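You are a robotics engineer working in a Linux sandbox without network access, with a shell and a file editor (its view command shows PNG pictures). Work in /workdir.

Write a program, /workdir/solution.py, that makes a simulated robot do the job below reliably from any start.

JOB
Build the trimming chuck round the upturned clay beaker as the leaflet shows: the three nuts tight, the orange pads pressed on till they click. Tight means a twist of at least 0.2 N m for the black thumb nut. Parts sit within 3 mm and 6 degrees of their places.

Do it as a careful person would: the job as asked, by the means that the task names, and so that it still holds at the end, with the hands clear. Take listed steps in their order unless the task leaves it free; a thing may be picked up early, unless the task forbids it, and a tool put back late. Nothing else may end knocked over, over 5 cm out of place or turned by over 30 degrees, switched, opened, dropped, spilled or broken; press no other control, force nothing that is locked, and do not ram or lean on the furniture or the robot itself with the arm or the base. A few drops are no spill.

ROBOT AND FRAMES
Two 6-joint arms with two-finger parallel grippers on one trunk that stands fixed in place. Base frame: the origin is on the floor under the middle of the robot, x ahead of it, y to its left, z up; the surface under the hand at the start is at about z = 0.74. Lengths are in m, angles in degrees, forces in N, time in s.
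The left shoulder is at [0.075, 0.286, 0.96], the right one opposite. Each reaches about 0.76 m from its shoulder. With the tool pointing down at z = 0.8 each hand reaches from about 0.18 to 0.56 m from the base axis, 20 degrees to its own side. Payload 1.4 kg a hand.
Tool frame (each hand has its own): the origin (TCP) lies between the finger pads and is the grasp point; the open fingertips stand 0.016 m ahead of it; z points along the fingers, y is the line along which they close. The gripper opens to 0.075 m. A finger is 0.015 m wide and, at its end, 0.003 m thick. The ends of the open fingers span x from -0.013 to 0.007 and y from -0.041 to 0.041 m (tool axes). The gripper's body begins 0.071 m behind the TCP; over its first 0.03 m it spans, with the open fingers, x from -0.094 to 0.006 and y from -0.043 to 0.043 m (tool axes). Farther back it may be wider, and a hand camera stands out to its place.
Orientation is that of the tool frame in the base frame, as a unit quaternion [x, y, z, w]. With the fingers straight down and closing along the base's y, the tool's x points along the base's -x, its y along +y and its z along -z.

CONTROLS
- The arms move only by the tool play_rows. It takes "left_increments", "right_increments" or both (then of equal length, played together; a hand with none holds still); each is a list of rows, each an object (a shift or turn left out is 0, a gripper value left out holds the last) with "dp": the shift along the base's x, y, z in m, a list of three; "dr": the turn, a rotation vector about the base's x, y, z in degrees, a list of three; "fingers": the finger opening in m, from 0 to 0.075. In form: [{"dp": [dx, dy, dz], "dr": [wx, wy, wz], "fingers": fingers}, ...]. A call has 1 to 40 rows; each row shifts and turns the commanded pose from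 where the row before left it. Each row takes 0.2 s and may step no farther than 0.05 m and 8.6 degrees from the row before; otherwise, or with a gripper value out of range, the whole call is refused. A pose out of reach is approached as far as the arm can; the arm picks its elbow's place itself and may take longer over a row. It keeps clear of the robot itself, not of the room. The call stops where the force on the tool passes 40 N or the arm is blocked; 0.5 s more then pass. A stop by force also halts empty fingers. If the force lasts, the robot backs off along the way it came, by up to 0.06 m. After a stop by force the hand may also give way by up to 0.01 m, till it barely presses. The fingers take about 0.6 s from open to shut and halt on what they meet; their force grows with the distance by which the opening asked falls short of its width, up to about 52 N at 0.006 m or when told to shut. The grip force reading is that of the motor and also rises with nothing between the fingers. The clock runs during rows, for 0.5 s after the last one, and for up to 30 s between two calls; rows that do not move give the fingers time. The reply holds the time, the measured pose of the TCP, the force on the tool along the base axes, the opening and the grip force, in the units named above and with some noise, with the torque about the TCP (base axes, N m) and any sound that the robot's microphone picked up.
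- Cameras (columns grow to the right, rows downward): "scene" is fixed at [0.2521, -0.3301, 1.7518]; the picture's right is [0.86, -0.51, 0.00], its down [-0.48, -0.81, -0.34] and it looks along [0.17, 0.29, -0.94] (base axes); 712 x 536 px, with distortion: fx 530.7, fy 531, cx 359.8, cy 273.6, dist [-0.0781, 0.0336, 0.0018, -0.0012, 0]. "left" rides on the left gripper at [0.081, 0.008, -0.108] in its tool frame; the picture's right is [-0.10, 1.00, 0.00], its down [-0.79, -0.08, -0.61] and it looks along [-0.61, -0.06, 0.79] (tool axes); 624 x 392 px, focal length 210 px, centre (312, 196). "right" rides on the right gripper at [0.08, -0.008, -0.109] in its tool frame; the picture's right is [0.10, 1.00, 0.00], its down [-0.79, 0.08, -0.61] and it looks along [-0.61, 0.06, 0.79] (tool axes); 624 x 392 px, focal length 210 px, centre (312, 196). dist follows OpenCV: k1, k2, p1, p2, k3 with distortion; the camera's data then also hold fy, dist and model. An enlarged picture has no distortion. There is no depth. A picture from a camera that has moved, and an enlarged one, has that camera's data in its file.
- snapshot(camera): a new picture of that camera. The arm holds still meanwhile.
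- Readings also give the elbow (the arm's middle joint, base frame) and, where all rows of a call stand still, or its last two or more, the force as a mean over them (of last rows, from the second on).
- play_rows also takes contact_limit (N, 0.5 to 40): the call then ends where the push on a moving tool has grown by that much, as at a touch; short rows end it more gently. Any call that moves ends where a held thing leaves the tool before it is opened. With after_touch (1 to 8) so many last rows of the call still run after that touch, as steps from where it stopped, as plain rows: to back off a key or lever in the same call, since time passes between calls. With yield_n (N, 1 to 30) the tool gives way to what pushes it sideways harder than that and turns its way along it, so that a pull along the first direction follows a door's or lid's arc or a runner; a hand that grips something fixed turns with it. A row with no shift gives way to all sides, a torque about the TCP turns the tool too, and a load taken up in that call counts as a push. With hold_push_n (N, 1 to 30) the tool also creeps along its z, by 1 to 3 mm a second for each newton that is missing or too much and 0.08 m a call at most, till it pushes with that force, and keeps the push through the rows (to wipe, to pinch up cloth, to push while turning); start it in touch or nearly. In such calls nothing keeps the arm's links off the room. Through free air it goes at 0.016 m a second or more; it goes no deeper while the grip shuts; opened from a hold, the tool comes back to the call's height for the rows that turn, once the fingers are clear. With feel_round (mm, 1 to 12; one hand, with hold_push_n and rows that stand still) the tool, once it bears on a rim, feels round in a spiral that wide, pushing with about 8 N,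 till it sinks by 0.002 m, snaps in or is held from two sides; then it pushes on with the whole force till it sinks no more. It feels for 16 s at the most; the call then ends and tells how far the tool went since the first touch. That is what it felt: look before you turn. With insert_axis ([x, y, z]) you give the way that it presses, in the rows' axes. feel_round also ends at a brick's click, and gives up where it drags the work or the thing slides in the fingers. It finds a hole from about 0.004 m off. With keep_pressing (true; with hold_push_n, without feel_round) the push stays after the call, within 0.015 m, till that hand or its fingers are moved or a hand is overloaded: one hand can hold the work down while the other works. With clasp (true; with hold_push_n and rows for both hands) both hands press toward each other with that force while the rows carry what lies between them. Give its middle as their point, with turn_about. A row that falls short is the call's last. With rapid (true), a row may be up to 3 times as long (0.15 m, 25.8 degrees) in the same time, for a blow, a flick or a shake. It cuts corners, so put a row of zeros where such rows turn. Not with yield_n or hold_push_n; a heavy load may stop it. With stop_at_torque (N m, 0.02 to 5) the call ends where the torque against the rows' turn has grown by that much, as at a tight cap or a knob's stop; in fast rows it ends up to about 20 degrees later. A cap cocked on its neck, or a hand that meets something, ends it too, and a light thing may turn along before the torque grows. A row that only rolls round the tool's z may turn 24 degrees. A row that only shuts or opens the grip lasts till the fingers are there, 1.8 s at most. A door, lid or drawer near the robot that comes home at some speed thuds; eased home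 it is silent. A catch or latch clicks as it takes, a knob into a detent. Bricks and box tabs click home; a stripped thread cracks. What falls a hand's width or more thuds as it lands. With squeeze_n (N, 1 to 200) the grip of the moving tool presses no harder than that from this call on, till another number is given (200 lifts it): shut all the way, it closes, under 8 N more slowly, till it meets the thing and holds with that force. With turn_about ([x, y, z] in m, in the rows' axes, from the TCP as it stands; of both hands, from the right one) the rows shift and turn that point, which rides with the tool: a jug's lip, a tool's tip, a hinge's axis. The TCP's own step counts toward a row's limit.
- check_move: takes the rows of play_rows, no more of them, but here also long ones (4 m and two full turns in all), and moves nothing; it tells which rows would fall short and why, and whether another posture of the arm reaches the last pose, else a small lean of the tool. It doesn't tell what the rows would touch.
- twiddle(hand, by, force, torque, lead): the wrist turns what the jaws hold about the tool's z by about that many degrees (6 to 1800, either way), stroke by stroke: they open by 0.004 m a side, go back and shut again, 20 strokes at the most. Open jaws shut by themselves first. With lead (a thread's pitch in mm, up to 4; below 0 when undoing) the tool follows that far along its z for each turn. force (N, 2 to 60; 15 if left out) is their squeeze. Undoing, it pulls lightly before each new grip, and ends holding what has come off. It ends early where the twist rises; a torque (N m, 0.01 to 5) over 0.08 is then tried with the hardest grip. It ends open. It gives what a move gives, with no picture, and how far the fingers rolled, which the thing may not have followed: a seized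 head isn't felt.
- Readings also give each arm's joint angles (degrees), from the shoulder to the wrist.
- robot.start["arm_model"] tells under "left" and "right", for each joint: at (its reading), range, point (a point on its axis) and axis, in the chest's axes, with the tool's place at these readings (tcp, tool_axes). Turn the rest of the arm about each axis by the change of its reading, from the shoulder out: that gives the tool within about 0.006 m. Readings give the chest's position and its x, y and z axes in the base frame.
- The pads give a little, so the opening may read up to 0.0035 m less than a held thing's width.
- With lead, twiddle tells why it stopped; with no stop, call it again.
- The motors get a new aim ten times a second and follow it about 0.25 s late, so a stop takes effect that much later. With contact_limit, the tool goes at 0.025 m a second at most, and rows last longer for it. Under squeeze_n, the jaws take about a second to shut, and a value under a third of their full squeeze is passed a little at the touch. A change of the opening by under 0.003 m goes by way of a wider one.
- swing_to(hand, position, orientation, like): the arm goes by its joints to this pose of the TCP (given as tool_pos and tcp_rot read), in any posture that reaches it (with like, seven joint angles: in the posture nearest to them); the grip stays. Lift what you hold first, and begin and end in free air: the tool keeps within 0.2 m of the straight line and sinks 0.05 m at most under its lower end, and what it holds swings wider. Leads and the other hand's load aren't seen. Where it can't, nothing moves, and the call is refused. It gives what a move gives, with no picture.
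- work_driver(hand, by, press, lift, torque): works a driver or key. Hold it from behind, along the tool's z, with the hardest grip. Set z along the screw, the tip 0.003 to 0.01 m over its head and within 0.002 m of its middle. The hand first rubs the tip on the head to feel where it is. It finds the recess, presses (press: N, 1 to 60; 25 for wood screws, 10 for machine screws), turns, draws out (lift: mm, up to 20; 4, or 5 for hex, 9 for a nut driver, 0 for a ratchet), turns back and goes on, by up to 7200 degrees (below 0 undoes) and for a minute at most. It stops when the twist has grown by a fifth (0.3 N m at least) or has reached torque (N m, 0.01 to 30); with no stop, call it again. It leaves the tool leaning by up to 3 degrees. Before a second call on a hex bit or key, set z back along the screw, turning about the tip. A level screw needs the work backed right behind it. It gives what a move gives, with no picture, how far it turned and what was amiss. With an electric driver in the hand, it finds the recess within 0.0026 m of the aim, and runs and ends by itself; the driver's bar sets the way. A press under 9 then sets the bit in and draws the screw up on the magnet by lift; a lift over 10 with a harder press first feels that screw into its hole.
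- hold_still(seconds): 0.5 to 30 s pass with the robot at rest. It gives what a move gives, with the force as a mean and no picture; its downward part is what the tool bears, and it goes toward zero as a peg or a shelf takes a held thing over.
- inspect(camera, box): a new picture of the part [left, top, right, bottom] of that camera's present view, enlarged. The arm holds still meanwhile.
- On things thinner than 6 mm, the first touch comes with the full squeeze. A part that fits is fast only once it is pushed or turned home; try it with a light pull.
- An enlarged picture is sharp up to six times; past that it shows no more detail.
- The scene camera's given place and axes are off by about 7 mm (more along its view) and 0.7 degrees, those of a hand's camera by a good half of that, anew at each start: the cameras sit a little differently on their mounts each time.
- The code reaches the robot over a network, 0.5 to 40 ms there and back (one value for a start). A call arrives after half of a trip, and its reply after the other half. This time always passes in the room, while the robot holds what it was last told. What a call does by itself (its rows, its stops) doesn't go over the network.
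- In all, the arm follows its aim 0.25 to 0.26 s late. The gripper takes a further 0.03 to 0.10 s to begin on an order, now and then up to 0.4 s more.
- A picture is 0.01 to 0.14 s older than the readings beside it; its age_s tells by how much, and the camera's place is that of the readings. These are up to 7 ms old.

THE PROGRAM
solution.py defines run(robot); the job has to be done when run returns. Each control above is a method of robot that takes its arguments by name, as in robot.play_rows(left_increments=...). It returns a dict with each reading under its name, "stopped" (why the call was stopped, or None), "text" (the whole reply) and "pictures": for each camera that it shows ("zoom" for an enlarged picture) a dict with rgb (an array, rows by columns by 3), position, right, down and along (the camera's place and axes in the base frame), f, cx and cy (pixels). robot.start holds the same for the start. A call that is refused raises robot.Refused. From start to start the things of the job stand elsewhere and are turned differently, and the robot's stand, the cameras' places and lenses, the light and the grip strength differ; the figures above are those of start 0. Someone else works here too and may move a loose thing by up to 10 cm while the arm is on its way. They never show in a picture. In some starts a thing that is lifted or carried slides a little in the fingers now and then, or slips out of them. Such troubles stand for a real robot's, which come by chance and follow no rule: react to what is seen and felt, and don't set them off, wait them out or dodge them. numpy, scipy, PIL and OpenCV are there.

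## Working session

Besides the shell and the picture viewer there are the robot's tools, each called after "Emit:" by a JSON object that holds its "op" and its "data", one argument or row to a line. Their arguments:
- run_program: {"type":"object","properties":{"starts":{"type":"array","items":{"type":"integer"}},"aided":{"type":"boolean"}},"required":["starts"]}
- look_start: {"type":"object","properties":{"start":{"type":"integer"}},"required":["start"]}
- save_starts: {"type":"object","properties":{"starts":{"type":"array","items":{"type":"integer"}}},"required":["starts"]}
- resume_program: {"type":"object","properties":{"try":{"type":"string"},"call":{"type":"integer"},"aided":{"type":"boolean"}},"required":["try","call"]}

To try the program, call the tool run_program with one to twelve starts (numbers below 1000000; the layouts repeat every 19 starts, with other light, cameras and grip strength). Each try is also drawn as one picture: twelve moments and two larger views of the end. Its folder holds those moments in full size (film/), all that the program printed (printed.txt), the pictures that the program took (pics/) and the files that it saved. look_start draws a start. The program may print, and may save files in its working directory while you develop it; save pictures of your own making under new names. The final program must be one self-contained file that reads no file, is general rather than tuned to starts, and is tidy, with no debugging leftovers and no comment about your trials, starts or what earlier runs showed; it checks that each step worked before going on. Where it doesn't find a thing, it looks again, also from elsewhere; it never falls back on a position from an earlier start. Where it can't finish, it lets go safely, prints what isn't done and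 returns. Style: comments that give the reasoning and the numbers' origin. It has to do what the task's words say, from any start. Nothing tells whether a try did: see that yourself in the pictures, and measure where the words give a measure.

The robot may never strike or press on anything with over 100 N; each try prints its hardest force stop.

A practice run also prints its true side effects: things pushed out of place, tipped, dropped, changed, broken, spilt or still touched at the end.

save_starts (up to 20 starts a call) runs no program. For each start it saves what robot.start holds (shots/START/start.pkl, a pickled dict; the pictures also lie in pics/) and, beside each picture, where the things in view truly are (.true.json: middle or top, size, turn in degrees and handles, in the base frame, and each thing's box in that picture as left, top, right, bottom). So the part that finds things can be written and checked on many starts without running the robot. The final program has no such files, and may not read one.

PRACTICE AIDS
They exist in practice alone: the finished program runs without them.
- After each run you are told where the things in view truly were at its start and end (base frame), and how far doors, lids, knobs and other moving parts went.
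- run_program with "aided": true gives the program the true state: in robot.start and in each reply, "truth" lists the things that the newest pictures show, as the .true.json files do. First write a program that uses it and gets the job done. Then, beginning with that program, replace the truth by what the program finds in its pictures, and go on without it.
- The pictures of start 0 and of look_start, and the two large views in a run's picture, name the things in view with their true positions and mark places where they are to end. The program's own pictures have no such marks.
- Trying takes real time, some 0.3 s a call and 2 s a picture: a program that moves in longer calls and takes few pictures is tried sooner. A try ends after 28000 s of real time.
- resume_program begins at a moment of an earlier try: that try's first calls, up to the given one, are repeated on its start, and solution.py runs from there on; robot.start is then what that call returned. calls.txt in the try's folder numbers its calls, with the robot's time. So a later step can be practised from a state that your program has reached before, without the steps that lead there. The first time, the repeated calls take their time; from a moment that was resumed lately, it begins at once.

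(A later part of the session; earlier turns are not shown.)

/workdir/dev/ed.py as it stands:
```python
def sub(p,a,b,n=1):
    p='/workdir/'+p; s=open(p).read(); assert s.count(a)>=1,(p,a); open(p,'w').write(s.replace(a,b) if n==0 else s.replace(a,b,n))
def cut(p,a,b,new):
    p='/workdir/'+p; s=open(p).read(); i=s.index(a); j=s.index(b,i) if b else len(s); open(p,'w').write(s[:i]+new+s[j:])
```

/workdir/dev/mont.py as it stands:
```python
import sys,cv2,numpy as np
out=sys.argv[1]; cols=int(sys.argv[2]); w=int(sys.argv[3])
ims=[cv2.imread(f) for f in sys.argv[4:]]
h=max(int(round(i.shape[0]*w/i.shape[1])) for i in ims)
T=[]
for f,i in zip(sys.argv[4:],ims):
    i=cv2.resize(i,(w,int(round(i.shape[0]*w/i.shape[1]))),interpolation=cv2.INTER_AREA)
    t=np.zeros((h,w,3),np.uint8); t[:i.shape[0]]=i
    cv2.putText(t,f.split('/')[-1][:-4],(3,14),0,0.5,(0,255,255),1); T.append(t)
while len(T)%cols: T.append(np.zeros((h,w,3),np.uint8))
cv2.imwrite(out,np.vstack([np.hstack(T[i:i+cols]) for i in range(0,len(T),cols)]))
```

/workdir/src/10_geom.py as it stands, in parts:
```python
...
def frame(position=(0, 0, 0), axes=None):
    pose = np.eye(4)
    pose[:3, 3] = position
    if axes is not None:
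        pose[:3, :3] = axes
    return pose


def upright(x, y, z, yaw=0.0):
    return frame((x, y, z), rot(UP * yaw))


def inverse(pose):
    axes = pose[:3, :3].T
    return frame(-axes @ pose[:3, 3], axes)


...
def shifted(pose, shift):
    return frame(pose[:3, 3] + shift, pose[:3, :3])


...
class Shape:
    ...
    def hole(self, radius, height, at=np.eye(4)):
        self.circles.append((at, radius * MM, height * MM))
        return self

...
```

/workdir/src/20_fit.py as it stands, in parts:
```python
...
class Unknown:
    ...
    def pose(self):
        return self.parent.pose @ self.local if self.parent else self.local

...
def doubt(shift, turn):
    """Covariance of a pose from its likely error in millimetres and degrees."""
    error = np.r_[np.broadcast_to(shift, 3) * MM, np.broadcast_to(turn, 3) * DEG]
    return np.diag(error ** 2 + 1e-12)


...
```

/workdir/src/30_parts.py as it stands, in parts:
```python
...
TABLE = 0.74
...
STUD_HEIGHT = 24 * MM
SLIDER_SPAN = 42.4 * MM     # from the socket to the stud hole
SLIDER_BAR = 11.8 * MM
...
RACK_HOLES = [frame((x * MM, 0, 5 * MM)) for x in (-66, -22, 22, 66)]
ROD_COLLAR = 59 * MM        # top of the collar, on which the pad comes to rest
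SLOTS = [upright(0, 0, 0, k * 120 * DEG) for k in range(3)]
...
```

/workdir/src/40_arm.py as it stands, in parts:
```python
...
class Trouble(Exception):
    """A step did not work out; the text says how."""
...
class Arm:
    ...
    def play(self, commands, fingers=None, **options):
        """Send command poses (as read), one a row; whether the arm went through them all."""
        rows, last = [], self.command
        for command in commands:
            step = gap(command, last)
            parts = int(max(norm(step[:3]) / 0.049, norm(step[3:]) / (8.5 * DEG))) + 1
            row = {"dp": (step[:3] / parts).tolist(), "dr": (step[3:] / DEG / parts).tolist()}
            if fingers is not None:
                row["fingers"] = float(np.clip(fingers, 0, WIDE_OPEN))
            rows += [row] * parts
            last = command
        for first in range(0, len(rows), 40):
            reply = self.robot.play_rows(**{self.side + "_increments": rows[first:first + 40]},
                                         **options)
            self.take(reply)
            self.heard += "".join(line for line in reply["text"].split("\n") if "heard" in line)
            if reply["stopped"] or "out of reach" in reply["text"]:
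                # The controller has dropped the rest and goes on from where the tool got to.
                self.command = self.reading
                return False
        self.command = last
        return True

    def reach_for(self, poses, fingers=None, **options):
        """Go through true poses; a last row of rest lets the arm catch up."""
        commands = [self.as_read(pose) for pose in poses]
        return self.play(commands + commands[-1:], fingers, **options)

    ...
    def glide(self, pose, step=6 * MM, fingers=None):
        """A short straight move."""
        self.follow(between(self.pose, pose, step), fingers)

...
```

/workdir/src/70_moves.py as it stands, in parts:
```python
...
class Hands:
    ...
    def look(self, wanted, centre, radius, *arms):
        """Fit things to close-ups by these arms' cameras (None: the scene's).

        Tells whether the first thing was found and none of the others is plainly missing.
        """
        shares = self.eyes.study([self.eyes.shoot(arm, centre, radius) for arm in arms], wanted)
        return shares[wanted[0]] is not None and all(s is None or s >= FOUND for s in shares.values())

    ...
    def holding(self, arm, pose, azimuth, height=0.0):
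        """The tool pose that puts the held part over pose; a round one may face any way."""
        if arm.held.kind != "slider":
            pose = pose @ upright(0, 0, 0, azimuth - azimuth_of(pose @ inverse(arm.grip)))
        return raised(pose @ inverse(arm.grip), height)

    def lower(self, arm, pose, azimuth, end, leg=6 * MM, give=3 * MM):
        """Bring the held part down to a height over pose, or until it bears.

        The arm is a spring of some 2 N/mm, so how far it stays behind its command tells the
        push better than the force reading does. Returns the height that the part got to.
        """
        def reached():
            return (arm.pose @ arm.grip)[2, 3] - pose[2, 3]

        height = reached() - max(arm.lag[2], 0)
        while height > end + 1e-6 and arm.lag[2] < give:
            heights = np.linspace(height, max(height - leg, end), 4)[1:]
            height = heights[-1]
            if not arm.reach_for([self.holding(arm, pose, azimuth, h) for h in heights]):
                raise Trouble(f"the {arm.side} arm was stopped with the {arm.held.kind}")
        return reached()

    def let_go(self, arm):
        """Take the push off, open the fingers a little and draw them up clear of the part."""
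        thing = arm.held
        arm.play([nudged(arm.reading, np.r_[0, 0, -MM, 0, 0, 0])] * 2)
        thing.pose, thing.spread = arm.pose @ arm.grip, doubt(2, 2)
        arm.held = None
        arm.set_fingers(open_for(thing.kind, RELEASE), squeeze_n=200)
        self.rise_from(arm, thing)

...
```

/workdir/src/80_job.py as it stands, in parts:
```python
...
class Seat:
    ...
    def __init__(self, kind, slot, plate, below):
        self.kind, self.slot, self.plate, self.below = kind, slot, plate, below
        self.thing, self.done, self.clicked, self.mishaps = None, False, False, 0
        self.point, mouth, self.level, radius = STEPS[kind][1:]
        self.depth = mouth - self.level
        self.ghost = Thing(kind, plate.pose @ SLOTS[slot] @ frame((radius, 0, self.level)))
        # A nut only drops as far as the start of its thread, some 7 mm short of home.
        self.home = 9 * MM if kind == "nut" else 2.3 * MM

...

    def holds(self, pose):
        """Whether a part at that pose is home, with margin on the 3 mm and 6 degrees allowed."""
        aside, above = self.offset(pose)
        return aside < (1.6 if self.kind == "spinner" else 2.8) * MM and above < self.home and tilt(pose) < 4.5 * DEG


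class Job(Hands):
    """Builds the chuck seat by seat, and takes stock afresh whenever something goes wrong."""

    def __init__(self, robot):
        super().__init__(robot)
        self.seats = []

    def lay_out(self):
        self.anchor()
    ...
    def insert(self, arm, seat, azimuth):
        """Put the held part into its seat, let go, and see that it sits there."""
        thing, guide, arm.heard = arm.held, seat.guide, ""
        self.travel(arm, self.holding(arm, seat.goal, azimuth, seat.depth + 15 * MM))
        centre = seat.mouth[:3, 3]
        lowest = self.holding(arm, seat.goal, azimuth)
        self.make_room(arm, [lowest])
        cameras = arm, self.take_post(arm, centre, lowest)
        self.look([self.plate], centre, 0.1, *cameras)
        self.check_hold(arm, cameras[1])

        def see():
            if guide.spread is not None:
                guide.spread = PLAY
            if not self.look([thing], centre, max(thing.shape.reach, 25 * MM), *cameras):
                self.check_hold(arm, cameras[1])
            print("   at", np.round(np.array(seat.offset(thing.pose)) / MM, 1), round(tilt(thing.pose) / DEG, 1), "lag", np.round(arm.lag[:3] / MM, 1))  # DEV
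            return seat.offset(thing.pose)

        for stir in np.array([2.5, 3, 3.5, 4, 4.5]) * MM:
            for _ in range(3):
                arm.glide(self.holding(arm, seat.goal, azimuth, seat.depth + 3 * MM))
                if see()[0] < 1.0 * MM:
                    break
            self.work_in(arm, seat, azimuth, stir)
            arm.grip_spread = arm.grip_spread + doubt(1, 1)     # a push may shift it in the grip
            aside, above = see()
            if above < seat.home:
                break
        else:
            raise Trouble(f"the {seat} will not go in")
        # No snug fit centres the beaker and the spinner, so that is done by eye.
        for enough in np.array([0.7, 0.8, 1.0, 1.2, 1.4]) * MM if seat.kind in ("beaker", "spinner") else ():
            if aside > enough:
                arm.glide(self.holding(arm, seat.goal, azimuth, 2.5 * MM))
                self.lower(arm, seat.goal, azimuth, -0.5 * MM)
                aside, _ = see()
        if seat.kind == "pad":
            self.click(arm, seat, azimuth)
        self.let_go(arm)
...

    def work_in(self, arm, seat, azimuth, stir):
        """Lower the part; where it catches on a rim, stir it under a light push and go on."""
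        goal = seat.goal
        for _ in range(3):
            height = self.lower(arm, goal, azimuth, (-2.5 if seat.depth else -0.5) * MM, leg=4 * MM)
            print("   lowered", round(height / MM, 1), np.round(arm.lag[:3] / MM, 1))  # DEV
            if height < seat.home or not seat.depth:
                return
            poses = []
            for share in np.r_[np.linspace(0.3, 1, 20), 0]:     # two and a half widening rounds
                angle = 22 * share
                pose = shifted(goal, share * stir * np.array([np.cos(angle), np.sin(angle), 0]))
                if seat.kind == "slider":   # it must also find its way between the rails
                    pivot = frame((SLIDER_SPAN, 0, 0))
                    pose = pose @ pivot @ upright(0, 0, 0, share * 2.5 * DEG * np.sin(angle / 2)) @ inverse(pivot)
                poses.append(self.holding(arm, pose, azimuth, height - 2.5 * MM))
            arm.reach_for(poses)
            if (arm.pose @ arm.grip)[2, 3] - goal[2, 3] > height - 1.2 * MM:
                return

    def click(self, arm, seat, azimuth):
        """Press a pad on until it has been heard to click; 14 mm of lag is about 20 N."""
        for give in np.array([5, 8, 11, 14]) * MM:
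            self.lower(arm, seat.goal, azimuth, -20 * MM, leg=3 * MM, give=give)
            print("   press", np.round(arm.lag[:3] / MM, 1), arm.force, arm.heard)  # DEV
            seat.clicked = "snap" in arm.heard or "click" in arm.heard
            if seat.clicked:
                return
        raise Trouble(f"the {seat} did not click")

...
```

View /workdir/tmp/m.png

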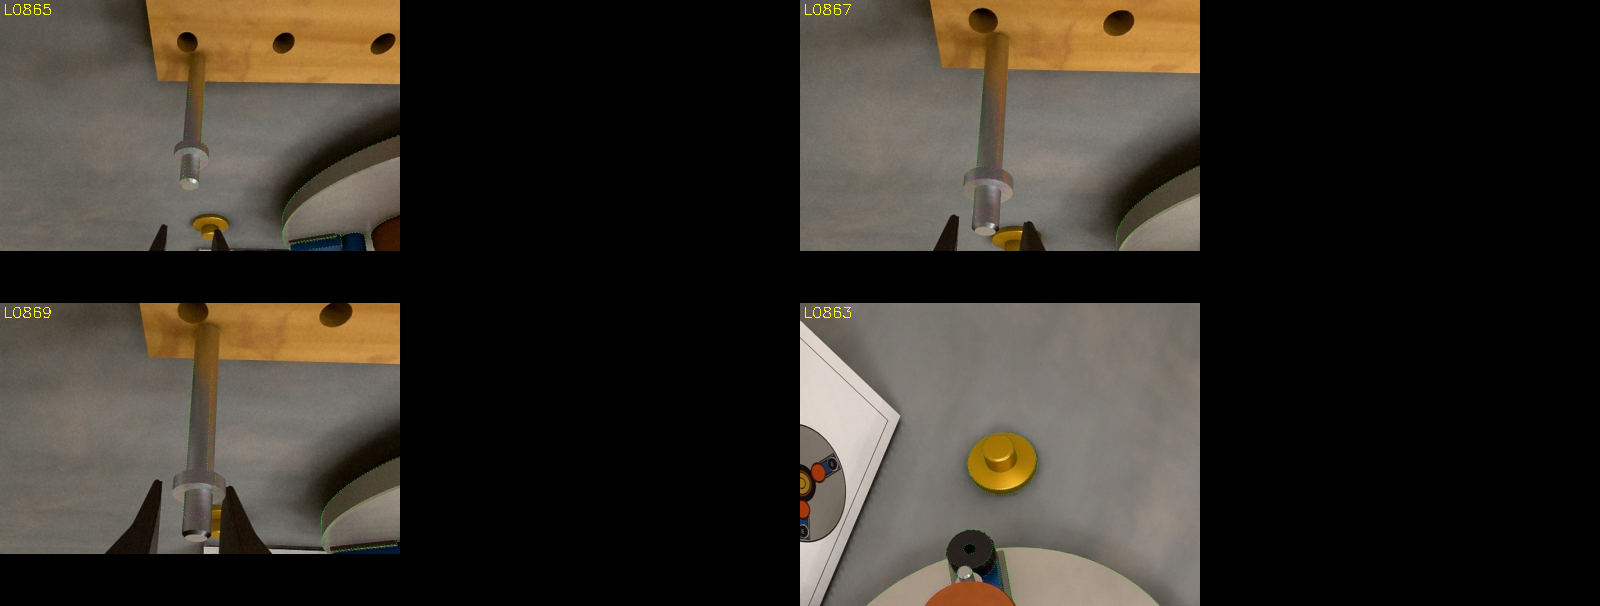

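```bash
cd /workdir && python - <<'E'
import sys; sys.path.insert(0,'dev')
from ed import *
sub('src/40_arm.py','''                # The controller has dropped the rest''','''                print("   STOP", self.side, reply["stopped"], [l[:200] for l in reply["text"].split("\\n") if l and not l.startswith(("left_", "right_", "chest", "time_s", "truth"))])  # DEV
                # The controller has dropped the rest''')
E
grep -n "=====" runs/030_start36/log.txt | sed -n 10,16p; grep -n "=====" runs/030_start22/log.txt | sed -n 17,20p; sed -n 462,470p runs/030_start22/log.txt | cut -c1-160; sed -n 776,790p runs/030_start36/calls.txt; ls tmp/s_030_start36* tmp/s_030_start22* | tr '\n' ' '
```

```text
324:===== beaker call 614 t 552.5
360:===== rod 1 call 681 t 607.4
381:===== rod 3 call 719 t 650.4
406:===== rod 2 call 762 t 690.1
428:===== rod 2 call 858 t 750.2
447:===== rod 2 call 944 t 793.0
466:===== rod 2 call 1030 t 836.0
432:===== pad 3 call 1065 t 945.5
459:===== spinner call 1119 t 1024.3
474:===== spinner call 1154 t 1075.5
486:===== spinner call 1180 t 1112.3
[1121] look {'spinner': 0.88} spinnerd[0. 0. 0. 0. 0. 0.]
plan spinner 1.63 right 33 -15 20 (0, 0) [ 0.63 -0.43  0.74] [ 0.58 -0.1   0.88]
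[1123] look {'spinner': 0.91} rd[-0.07 -0.07  1.37  0.22 -0.04  0.01] spinnerd[ 1.25  0.31 -0.03 -0.02  0.    0.06]
[1125] look {'spinner': 0.81} rd[-0.02 -0.03 -0.2   0.1   0.07  0.  ] spinnerd[ 0.06  0.28  0.02 -0.01 -0.01 -0.  ]
[1127] look {'spinner': 0.78} rd[ 0.06  0.2  -0.06  0.03  0.1   0.  ] spinnerd[-0.22 -0.7   0.01 -0.01 -0.02 -0.16]
[1130] look {'spinner': 0.9} rd[0. 0. 0. 0. 0. 0.] spinnerd[-1.48  1.2  21.13  0.26  0.57 -0.08]
!! spinner: the right arm was stopped on its way
  find[scene] rack [(0.88, 0.504, -0.326)]
  find[scene] spinner [(0.9, 0.606, -0.429)]
776 702.9 s play_rows
777 702.9 s inspect
778 706.7 s play_rows
779 707.6 s play_rows
780 708.4 s play_rows
781 709.3 s play_rows
782 711.2 s play_rows
783 714.2 s play_rows
784 714.2 s inspect
785 716.2 s play_rows
786 717.1 s play_rows
787 718.2 s play_rows
788 719.7 s play_rows
789 719.8 s inspect
790 727.3 s play_rows
tmp/s_030_start22_1028.pkl tmp/s_030_start22_1065.pkl tmp/s_030_start22_1119.pkl tmp/s_030_start22_1154.pkl tmp/s_030_start22_1180.pkl tmp/s_030_start22_1206.pkl tmp/s_030_start22_1232.pkl tmp/s_030_start22_1258.pkl tmp/s_030_start22_150.pkl tmp/s_030_start22_197.pkl tmp/s_030_start22_249.pkl tmp/s_030_start22_315.pkl tmp/s_030_start22_359.pkl tmp/s_030_start22_401.pkl tmp/s_030_start22_462.pkl tmp/s_030_start22_616.pkl tmp/s_030_start22_656.pkl tmp/s_030_start22_768.pkl tmp/s_030_start22_814.pkl tmp/s_030_start22_873.pkl tmp/s_030_start22_910.pkl tmp/s_030_start22_948.pkl tmp/s_030_start22_987.pkl tmp/s_030_start36_1030.pkl tmp/s_030_start36_111.pkl tmp/s_030_start36_1116.pkl tmp/s_030_start36_1202.pkl tmp/s_030_start36_1288.pkl tmp/s_030_start36_261.pkl tmp/s_030_start36_314.pkl tmp/s_030_start36_380.pkl tmp/s_030_start36_421.pkl tmp/s_030_start36_460.pkl tmp/s_030_start36_526.pkl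 tmp/s_030_start36_565.pkl tmp/s_030_start36_614.pkl tmp/s_030_start36_63.pkl tmp/s_030_start36_681.pkl tmp/s_030_start36_719.pkl tmp/s_030_start36_762.pkl tmp/s_030_start36_858.pkl tmp/s_030_start36_944.pkl 
```

```bash
cd /workdir && for s in 22 23 37; do echo "== $s"; grep -E "find\[|^!!" runs/030_start$s/log.txt | grep -E "pad|spinner|pin |^!!" | cut -c1-130 | head -22; done; sed -n 205,210p runs/030_start22/log.txt | cut -c1-80;  sed -n 216,220p runs/030_start23/log.txt | cut -c1-80; sed -n 171,173p runs/030_start37/log.txt | cut -c1-80
```

```text
== 22
  find[scene] pad [(0.99, 0.388, -0.084), (0.9, 0.53, 0.188), (0.87, 0.671, 0.237)]
  find[scene] spinner [(0.91, 0.627, -0.435)]
  find[left] pin [(0.85, 0.406, -0.163)]
!! pin: the pad has been moved
  find[scene] pad [(0.99, 0.388, -0.084), (0.9, 0.53, 0.188), (0.89, 0.671, 0.237)]
  find[scene] spinner [(0.91, 0.627, -0.435)]
  find[left] pin [(0.86, 0.406, -0.162)]
!! cone: the cone is not where it should be
  find[scene] pad [(0.98, 0.389, -0.084), (0.89, 0.53, 0.188), (0.86, 0.672, 0.236)]
  find[scene] spinner [(0.91, 0.626, -0.435)]
!! spinner: the right arm was stopped on its way
  find[scene] spinner [(0.9, 0.606, -0.429)]
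!! spinner: the spinner is not where it should be
  find[scene] spinner [(0.91, 0.607, -0.429)]
!! spinner: the spinner is not where it should be
  find[scene] spinner [(0.77, 0.607, -0.429)]
!! spinner: the spinner is not where it should be
  find[scene] spinner [(0.72, 0.607, -0.429)]
!! spinner: the spinner is not where it should be
  find[scene] spinner [(0.75, 0.607, -0.429)]
!! spinner: the spinner is not where it should be
== 23
  find[scene] pad [(0.93, 0.522, 0.06), (0.91, 0.4, 0.246), (0.88, 0.587, 0.188)]
  find[scene] spinner [(0.94, 0.626, -0.206)]
  find[scene] pin [(0.68, 0.26, -0.39)]
!! slider 3: the slider is not where it should be
  find[scene] pad [(0.92, 0.522, 0.061), (0.91, 0.4, 0.246), (0.84, 0.587, 0.188)]
  find[scene] spinner [(0.93, 0.626, -0.206)]
  find[scene] pin [(0.65, 0.26, -0.39)]
!! nut 2: the pad has been moved
  find[scene] pad [(0.93, 0.522, 0.06), (0.9, 0.4, 0.245), (0.87, 0.587, 0.188)]
  find[scene] spinner [(0.95, 0.626, -0.206)]
  find[scene] pin [(0.68, 0.427, -0.158)]
!! pin: the pin is not where it should be
  find[scene] pad [(0.92, 0.523, 0.06), (0.9, 0.4, 0.245), (0.88, 0.587, 0.187)]
  find[scene] spinner [(0.95, 0.626, -0.206)]
  find[scene] pin [(0.65, -0.038, 0.514)]
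!! pin: no hand can take the pin
  find[scene] pad [(0.92, 0.523, 0.06), (0.91, 0.4, 0.245), (0.87, 0.587, 0.187)]
  find[scene] spinner [(0.94, 0.626, -0.206)]
  find[scene] pin [(0.66, -0.036, 0.51)]
!! pin: no hand can take the pin
  find[scene] pad [(0.92, 0.523, 0.06), (0.91, 0.4, 0.245), (0.86, 0.587, 0.187)]
  find[scene] spinner [(0.94, 0.626, -0.206)]
== 37
  find[scene] pad [(0.94, 0.643, 0.101), (0.94, 0.431, 0.132), (0.92, 0.529, 0.098)]
  find[scene] spinner [(0.94, 0.758, -0.046)]
  find[scene] pin [(0.77, 0.312, -0.283)]
!! slider 3: the slider is not where it should be
  find[scene] pad [(0.94, 0.643, 0.101), (0.94, 0.431, 0.132), (0.93, 0.529, 0.098)]
  find[scene] spinner [(0.95, 0.699, 0.004)]
  find[scene] pin [(0.78, 0.312, -0.283)]
!! nut 1: the spinner has been moved
  find[scene] pad [(0.95, 0.643, 0.101), (0.94, 0.431, 0.132), (0.92, 0.529, 0.098)]
  find[scene] spinner [(0.95, 0.699, 0.004)]
  find[scene] pin [(0.84, 0.311, -0.283)]
[463] look {'rack': 0.98} rackd[0. 0. 0. 0. 0. 0.]
[464] look {'cone': 1.0} coned[0. 0. 0. 0. 0. 0.]
[465] look {'pad': 0.97} padd[0. 0. 0. 0. 0. 0.]
[466] look {'pad': 0.95} padd[0. 0. 0. 0. 0. 0.]
[467] look {'pad': 0.23} padd[0. 0. 0. 0. 0. 0.]
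!! pin: the pad has been moved
[404] look {'cone': 1.0} coned[0. 0. 0. 0. 0. 0.]
[405] look {'pad': None} padd[0. 0. 0. 0. 0. 0.]
[406] look {'pad': None} padd[0. 0. 0. 0. 0. 0.]
[407] look {'pad': 0.14} padd[0. 0. 0. 0. 0. 0.]
!! nut 2: the pad has been moved
[344] look {'pad': None} padd[0. 0. 0. 0. 0. 0.]
[345] look {'spinner': 0.18} spinnerd[0. 0. 0. 0. 0. 0.]
!! nut 1: the spinner has been moved
```

```bash
cd /workdir && python dev/mont.py tmp/m.png 3 520 runs/030_start22/L0467.jpg runs/030_start23/L0407.jpg runs/030_start37/L0345.jpg && python - <<'E'
import cv2
ims=[cv2.imread(f'/workdir/runs/{p}.jpg') for p in ['030_start22/L0467','030_start23/L0407','030_start37/L0345']]
import numpy as np
cv2.imwrite('/workdir/tmp/m.png',np.hstack([cv2.resize(i[:,:i.shape[1]//2],(400,300)) for i in ims]))
E
sed -n 221,232p runs/030_start23/log.txt | cut -c1-150; sed -n 270,283p runs/030_start23/log.txt | cut -c1-150; ls runs/030_start23/pics | sed -n 1,5p
```

```text
  find[scene] rack [(0.84, 0.439, -0.389)]
  find[scene] rod [(0.93, 0.44, -0.369), (0.91, 0.439, -0.413), (0.74, 0.437, -0.457)]
  find[scene] beaker [(0.81, 0.614, -0.537)]
  find[scene] cone [(0.91, 0.588, -0.428)]
  find[scene] pad [(0.93, 0.522, 0.06), (0.9, 0.4, 0.245), (0.87, 0.587, 0.188)]
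  find[scene] spinner [(0.95, 0.626, -0.206)]
  find[scene] nut [(0.88, 0.605, 0.005)]
  find[scene] pin [(0.68, 0.427, -0.158)]
[439] look {'plate': 0.91} ld[ 0.02 -0.07  0.29 -0.03  0.04 -0.1 ]
[441] look {'plate': 0.95} rd[ 1.09 -0.04 -0.22  0.11 -0.18 -0.1 ]
MISSING {} cal [array([ 0.31, -1.16, -2.69]), array([ 0.78,  0.27, -5.48])]
===== nut 2 call 447 t 365.6
[499] look {'spinner': 0.94} spinnerd[0. 0. 0. 0. 0. 0.]
[500] look {'pin': 0.68} pind[0. 0. 0. 0. 0. 0.]
plan pin 0.34 right 12 0 15 (0, 0) [ 0.43 -0.16  0.76] [ 0.43 -0.16  0.76]
[503] look {'pin': 0.46} rd[ 0.22 -0.48 -0.74  0.12 -0.21 -0.17] pind[-13.17   0.57  -0.01   0.    -0.01  -0.01]
[505] look {'pin': 0.32} rd[0. 0. 0. 0. 0. 0.] pind[0. 0. 0. 0. 0. 0.]
!! pin: the pin is not where it should be
  find[scene] rack [(0.84, 0.44, -0.389)]
  find[scene] rod [(0.93, 0.441, -0.369), (0.9, 0.439, -0.413), (0.77, 0.438, -0.457)]
  find[scene] beaker [(0.86, 0.614, -0.537)]
  find[scene] cone [(0.93, 0.588, -0.428)]
  find[scene] pad [(0.92, 0.523, 0.06), (0.9, 0.4, 0.245), (0.88, 0.587, 0.187)]
  find[scene] spinner [(0.95, 0.626, -0.206)]
  find[scene] pin [(0.65, -0.038, 0.514)]
[554] look {'plate': 0.92} ld[ 0.73  0.49  0.29 -0.04  0.02 -0.09]
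000_left.json
000_left.png
000_right.json
000_right.png
000_scene.json
```

View /workdir/tmp/m.png

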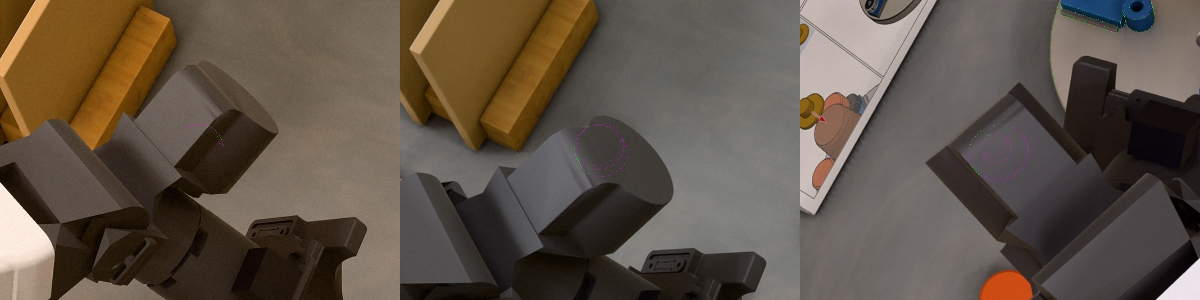

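```bash
cd /workdir && for f in runs/02[346]_start*/log.txt runs/030_start*/log.txt; do echo -n "${f:5:11} "; grep -E "find\[.*\] pin" $f | head -2 | sed -E 's/ +find//; s/ pin//' | tr '\n' ' '; echo; done 2>/dev/null | cut -c1-150; echo; cat runs/02[346]_start*/log.txt runs/030_start*/log.txt | grep -E "find\[" | python -c "
import sys,re,collections
d=collections.defaultdict(list)
for l in sys.stdin:
    m=re.match(r'\s+find\[(\w+)\] (\w+) (.*)',l); 
    for q in eval(m[3]): d[m[2],m[1]=='scene'].append(q[0])
import numpy as np
for k,v in sorted(d.items()): print(k,len(v),np.percentile(v,[0,5,25,50]).round(2))"
```

```text
023_start1/ [scene] [(0.79, 0.536, -0.292)] 
023_start10 [scene] [(0.92, 0.644, 0.042)] 
023_start2/ [scene] [(0.85, 0.448, -0.286)] 
023_start3/ [left] [(0.67, 0.371, -0.161)] 
023_start4/ [left] [(0.94, 0.261, -0.389)] 
023_start5/ [scene] [(0.92, 0.476, -0.383)] 
023_start6/ [scene] [(0.89, 0.544, -0.364)] 
023_start7/ [scene] [(0.5, 0.343, -0.303)] 
023_start8/ [scene] [(0.94, 0.59, -0.419)] 
023_start9/ [scene] [(0.85, 0.552, -0.329)] 
024_start11 [right] [(0.81, 0.394, -0.331)] 
024_start12 [scene] [(0.76, 0.755, -0.362)] 
024_start13 [scene] [(0.74, 0.501, -0.338)] 
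024_start14 [scene] [(0.86, 0.583, -0.249)] 
024_start15 [scene] [(0.81, 0.607, -0.43)] 
024_start16 [scene] [(0.76, 0.433, -0.189)] 
024_start17 [scene] [(0.73, 0.415, -0.149)] 
024_start18 [left] [(0.85, 0.301, -0.291)] 
026_start1/ [scene] [(0.8, 0.536, -0.292)] 
026_start16 [scene] [(0.73, 0.433, -0.188)] [scene] [(0.76, 0.433, -0.187)] 
026_start18 [left] [(0.83, 0.301, -0.29)] [left] [(0.86, 0.301, -0.291)] 
026_start7/ [left] [(0.9, 0.348, -0.31)] [left] [(0.91, 0.345, -0.306)] 
030_start21 [scene] [(0.74, 0.46, -0.284)] [scene] [(0.75, 0.459, -0.284)] 
030_start22 [left] [(0.85, 0.406, -0.163)] [left] [(0.86, 0.406, -0.162)] 
030_start23 [scene] [(0.68, 0.26, -0.39)] [scene] [(0.65, 0.26, -0.39)] 
030_start24 [scene] [(0.74, 0.476, -0.375)] 
030_start29 [scene] [(0.78, 0.626, 0.048)] 
030_start34 [scene] [(0.81, 0.611, -0.435)] 
030_start36 [scene] [(0.87, 0.409, -0.144)] [scene] [(0.85, 0.409, -0.144)] 
030_start37 [scene] [(0.77, 0.312, -0.283)] [scene] [(0.78, 0.312, -0.283)] 

('beaker', False) 4 [0.86 0.86 0.87 0.88]
('beaker', True) 42 [0.4  0.57 0.81 0.83]
('cone', True) 48 [0.75 0.8  0.91 0.92]
('nut', True) 122 [0.46 0.82 0.86 0.89]
('pad', True) 168 [0.72 0.82 0.88 0.93]
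('pin', False) 10 [0.67 0.73 0.84 0.86]
('pin', True) 37 [0.5  0.65 0.73 0.76]
('plate', True) 30 [0.57 0.62 0.71 0.74]
('rack', False) 3 [0.74 0.74 0.74 0.74]
('rack', True) 63 [0.65 0.69 0.85 0.9 ]
('rod', False) 12 [0.7  0.71 0.73 0.74]
('rod', True) 138 [0.66 0.76 0.83 0.88]
('slider', False) 6 [0.86 0.86 0.88 0.9 ]
('slider', True) 101 [0.53 0.74 0.83 0.87]
('spinner', True) 66 [0.54 0.75 0.9  0.94]
```

```bash
cd /workdir && cp -r src tmp/src_ctx5 && python - <<'E'
import sys; sys.path.insert(0,'dev')
from ed import *

# ---- contact detection
cut('src/70_moves.py','''        The arm is a spring of some 2 N/mm''','''    def let_go''','''        The arm is a spring of some 2 N/mm, so how far it stays behind its command tells the
        push better than the force reading does. The joints' friction alone can hold it back by
        3 mm, but then it keeps moving. Returns the height that the part got to.
        """
        def reached():
            return (arm.pose @ arm.grip)[2, 3] - pose[2, 3]

        height = reached() - max(arm.lag[2], 0)
        while height > end + 1e-6:
            heights, before = np.linspace(height, max(height - leg, end), 4)[1:], reached()
            height = heights[-1]
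            if not arm.reach_for([self.holding(arm, pose, azimuth, h) for h in heights]):
                raise Trouble(f"the {arm.side} arm was stopped with the {arm.held.kind}")
            if arm.lag[2] > give + 3 * MM * (before - reached() > 0.4 * leg):
                break
        return reached()

''')

# ---- insertion
cut('src/80_job.py','''        for stir in np.array([2.5, 3, 3.5''','''        # No snug fit''','''        rim = seat.depth
        for stir in np.linspace(2.5, 5, 8) * MM:
            for _ in range(3):
                arm.glide(self.holding(arm, seat.goal, azimuth, rim + 3 * MM))
                if see()[0] < 1.0 * MM:
                    break
            self.work_in(arm, seat, azimuth, stir)
            arm.grip_spread = arm.grip_spread + doubt(1, 1)     # a push may shift it in the grip
            aside, above = see()
            if above < seat.home:
                break
            rim = RAIL_HEIGHT if seat.on_rails(above) else seat.depth
        else:
            raise Trouble(f"the {seat} will not go in")
''')
cut('src/80_job.py','''    def work_in''','''    def click''','''    def work_in(self, arm, seat, azimuth, stir):
        """Lower the part; where it catches on a rim, stir it under a light push and go on."""
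        goal, caught = seat.goal, np.inf
        for _ in range(4):
            height = self.lower(arm, goal, azimuth, (-3.5 if seat.depth else -0.5) * MM, leg=3 * MM)
            print("   lowered", round(height / MM, 1), np.round(arm.lag[:3] / MM, 1))  # DEV
            if height < seat.home or height > caught - 1.5 * MM or not seat.depth:
                return
            caught, poses = height, []
            for share in np.r_[np.linspace(0.25, 1, 26), 0]:    # two and a half widening rounds
                way = share * stir * np.array([np.cos(21 * share), np.sin(21 * share), 0])
                if seat.on_rails(height):   # its stud holds one end, so it is swung about that
                    pivot = frame((SLIDER_SPAN, 0, 0))
                    poses.append(goal @ pivot @ upright(0, 0, 0, 1.6 * way[0] / SLIDER_SPAN) @ inverse(pivot))
                else:
                    poses.append(shifted(goal, way))
            arm.reach_for([self.holding(arm, pose, azimuth, height - 3 * MM) for pose in poses])

''')
sub('src/30_parts.py','''SLIDER_SPAN =''','''RAIL_HEIGHT = 4 * MM
SLIDER_SPAN =''')
sub('src/30_parts.py','''ROD_COLLAR =''','''RACK_DEPTH = 20 * MM
ROD_COLLAR =''')
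sub('src/80_job.py','''    def holds(self, pose):''','''    def on_rails(self, height):
        return self.kind == "slider" and height < 2 * RAIL_HEIGHT

    def holds(self, pose):''')
sub('src/80_job.py','''self.thing, self.done, self.clicked, self.mishaps = None, False, False, 0''','''self.thing, self.done, self.clicked = None, False, False''')
sub('src/80_job.py','''class Job(Hands):''','''class RackHole(Seat):
    """A hole in the rack, as the seat for a rod that has to be put back."""

    kind, guide, depth, home = "rod", None, RACK_DEPTH, 8 * MM

    def __init__(self, rack, hole):
        self.guide, self.hole = rack, hole

    def __str__(self):
        return "rod for the rack"

    @property
    def mouth(self):
        return upright(*(self.guide.pose @ self.hole)[:2, 3], TABLE + self.hole[2, 3] + RACK_DEPTH)


class Job(Hands):''')
sub('src/80_job.py','''        self.look([self.plate], centre, 0.1, *cameras)''','''        self.look([self.plate if guide.fitted else guide], centre, 0.1, *cameras)''')
sub('src/80_job.py','''            if not self.look([thing], centre, max(thing.shape.reach, 25 * MM), *cameras):''','''            wanted = [thing] if guide.fitted else [thing, guide]
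            if not self.look(wanted, centre, max(thing.shape.reach, 25 * MM), *cameras):''')
E
grep -n "put_aside\|set_down" src/*.py
```

```text
src/70_moves.py:343:    def set_down(self, arm, pose, azimuth):
src/70_moves.py:363:                self.set_down(move.arm, move.goal, move.placed)
src/70_moves.py:370:    def put_aside(self, arm):
src/70_moves.py:385:        self.set_down(arm, options[costs.argmin()], azimuth_of(tools[costs.argmin()]))
src/70_moves.py:406:        self.set_down(move.arm, move.goal, move.placed)
src/70_moves.py:475:        self.put_aside(arm)
src/80_job.py:307:                self.put_aside(arm)
```

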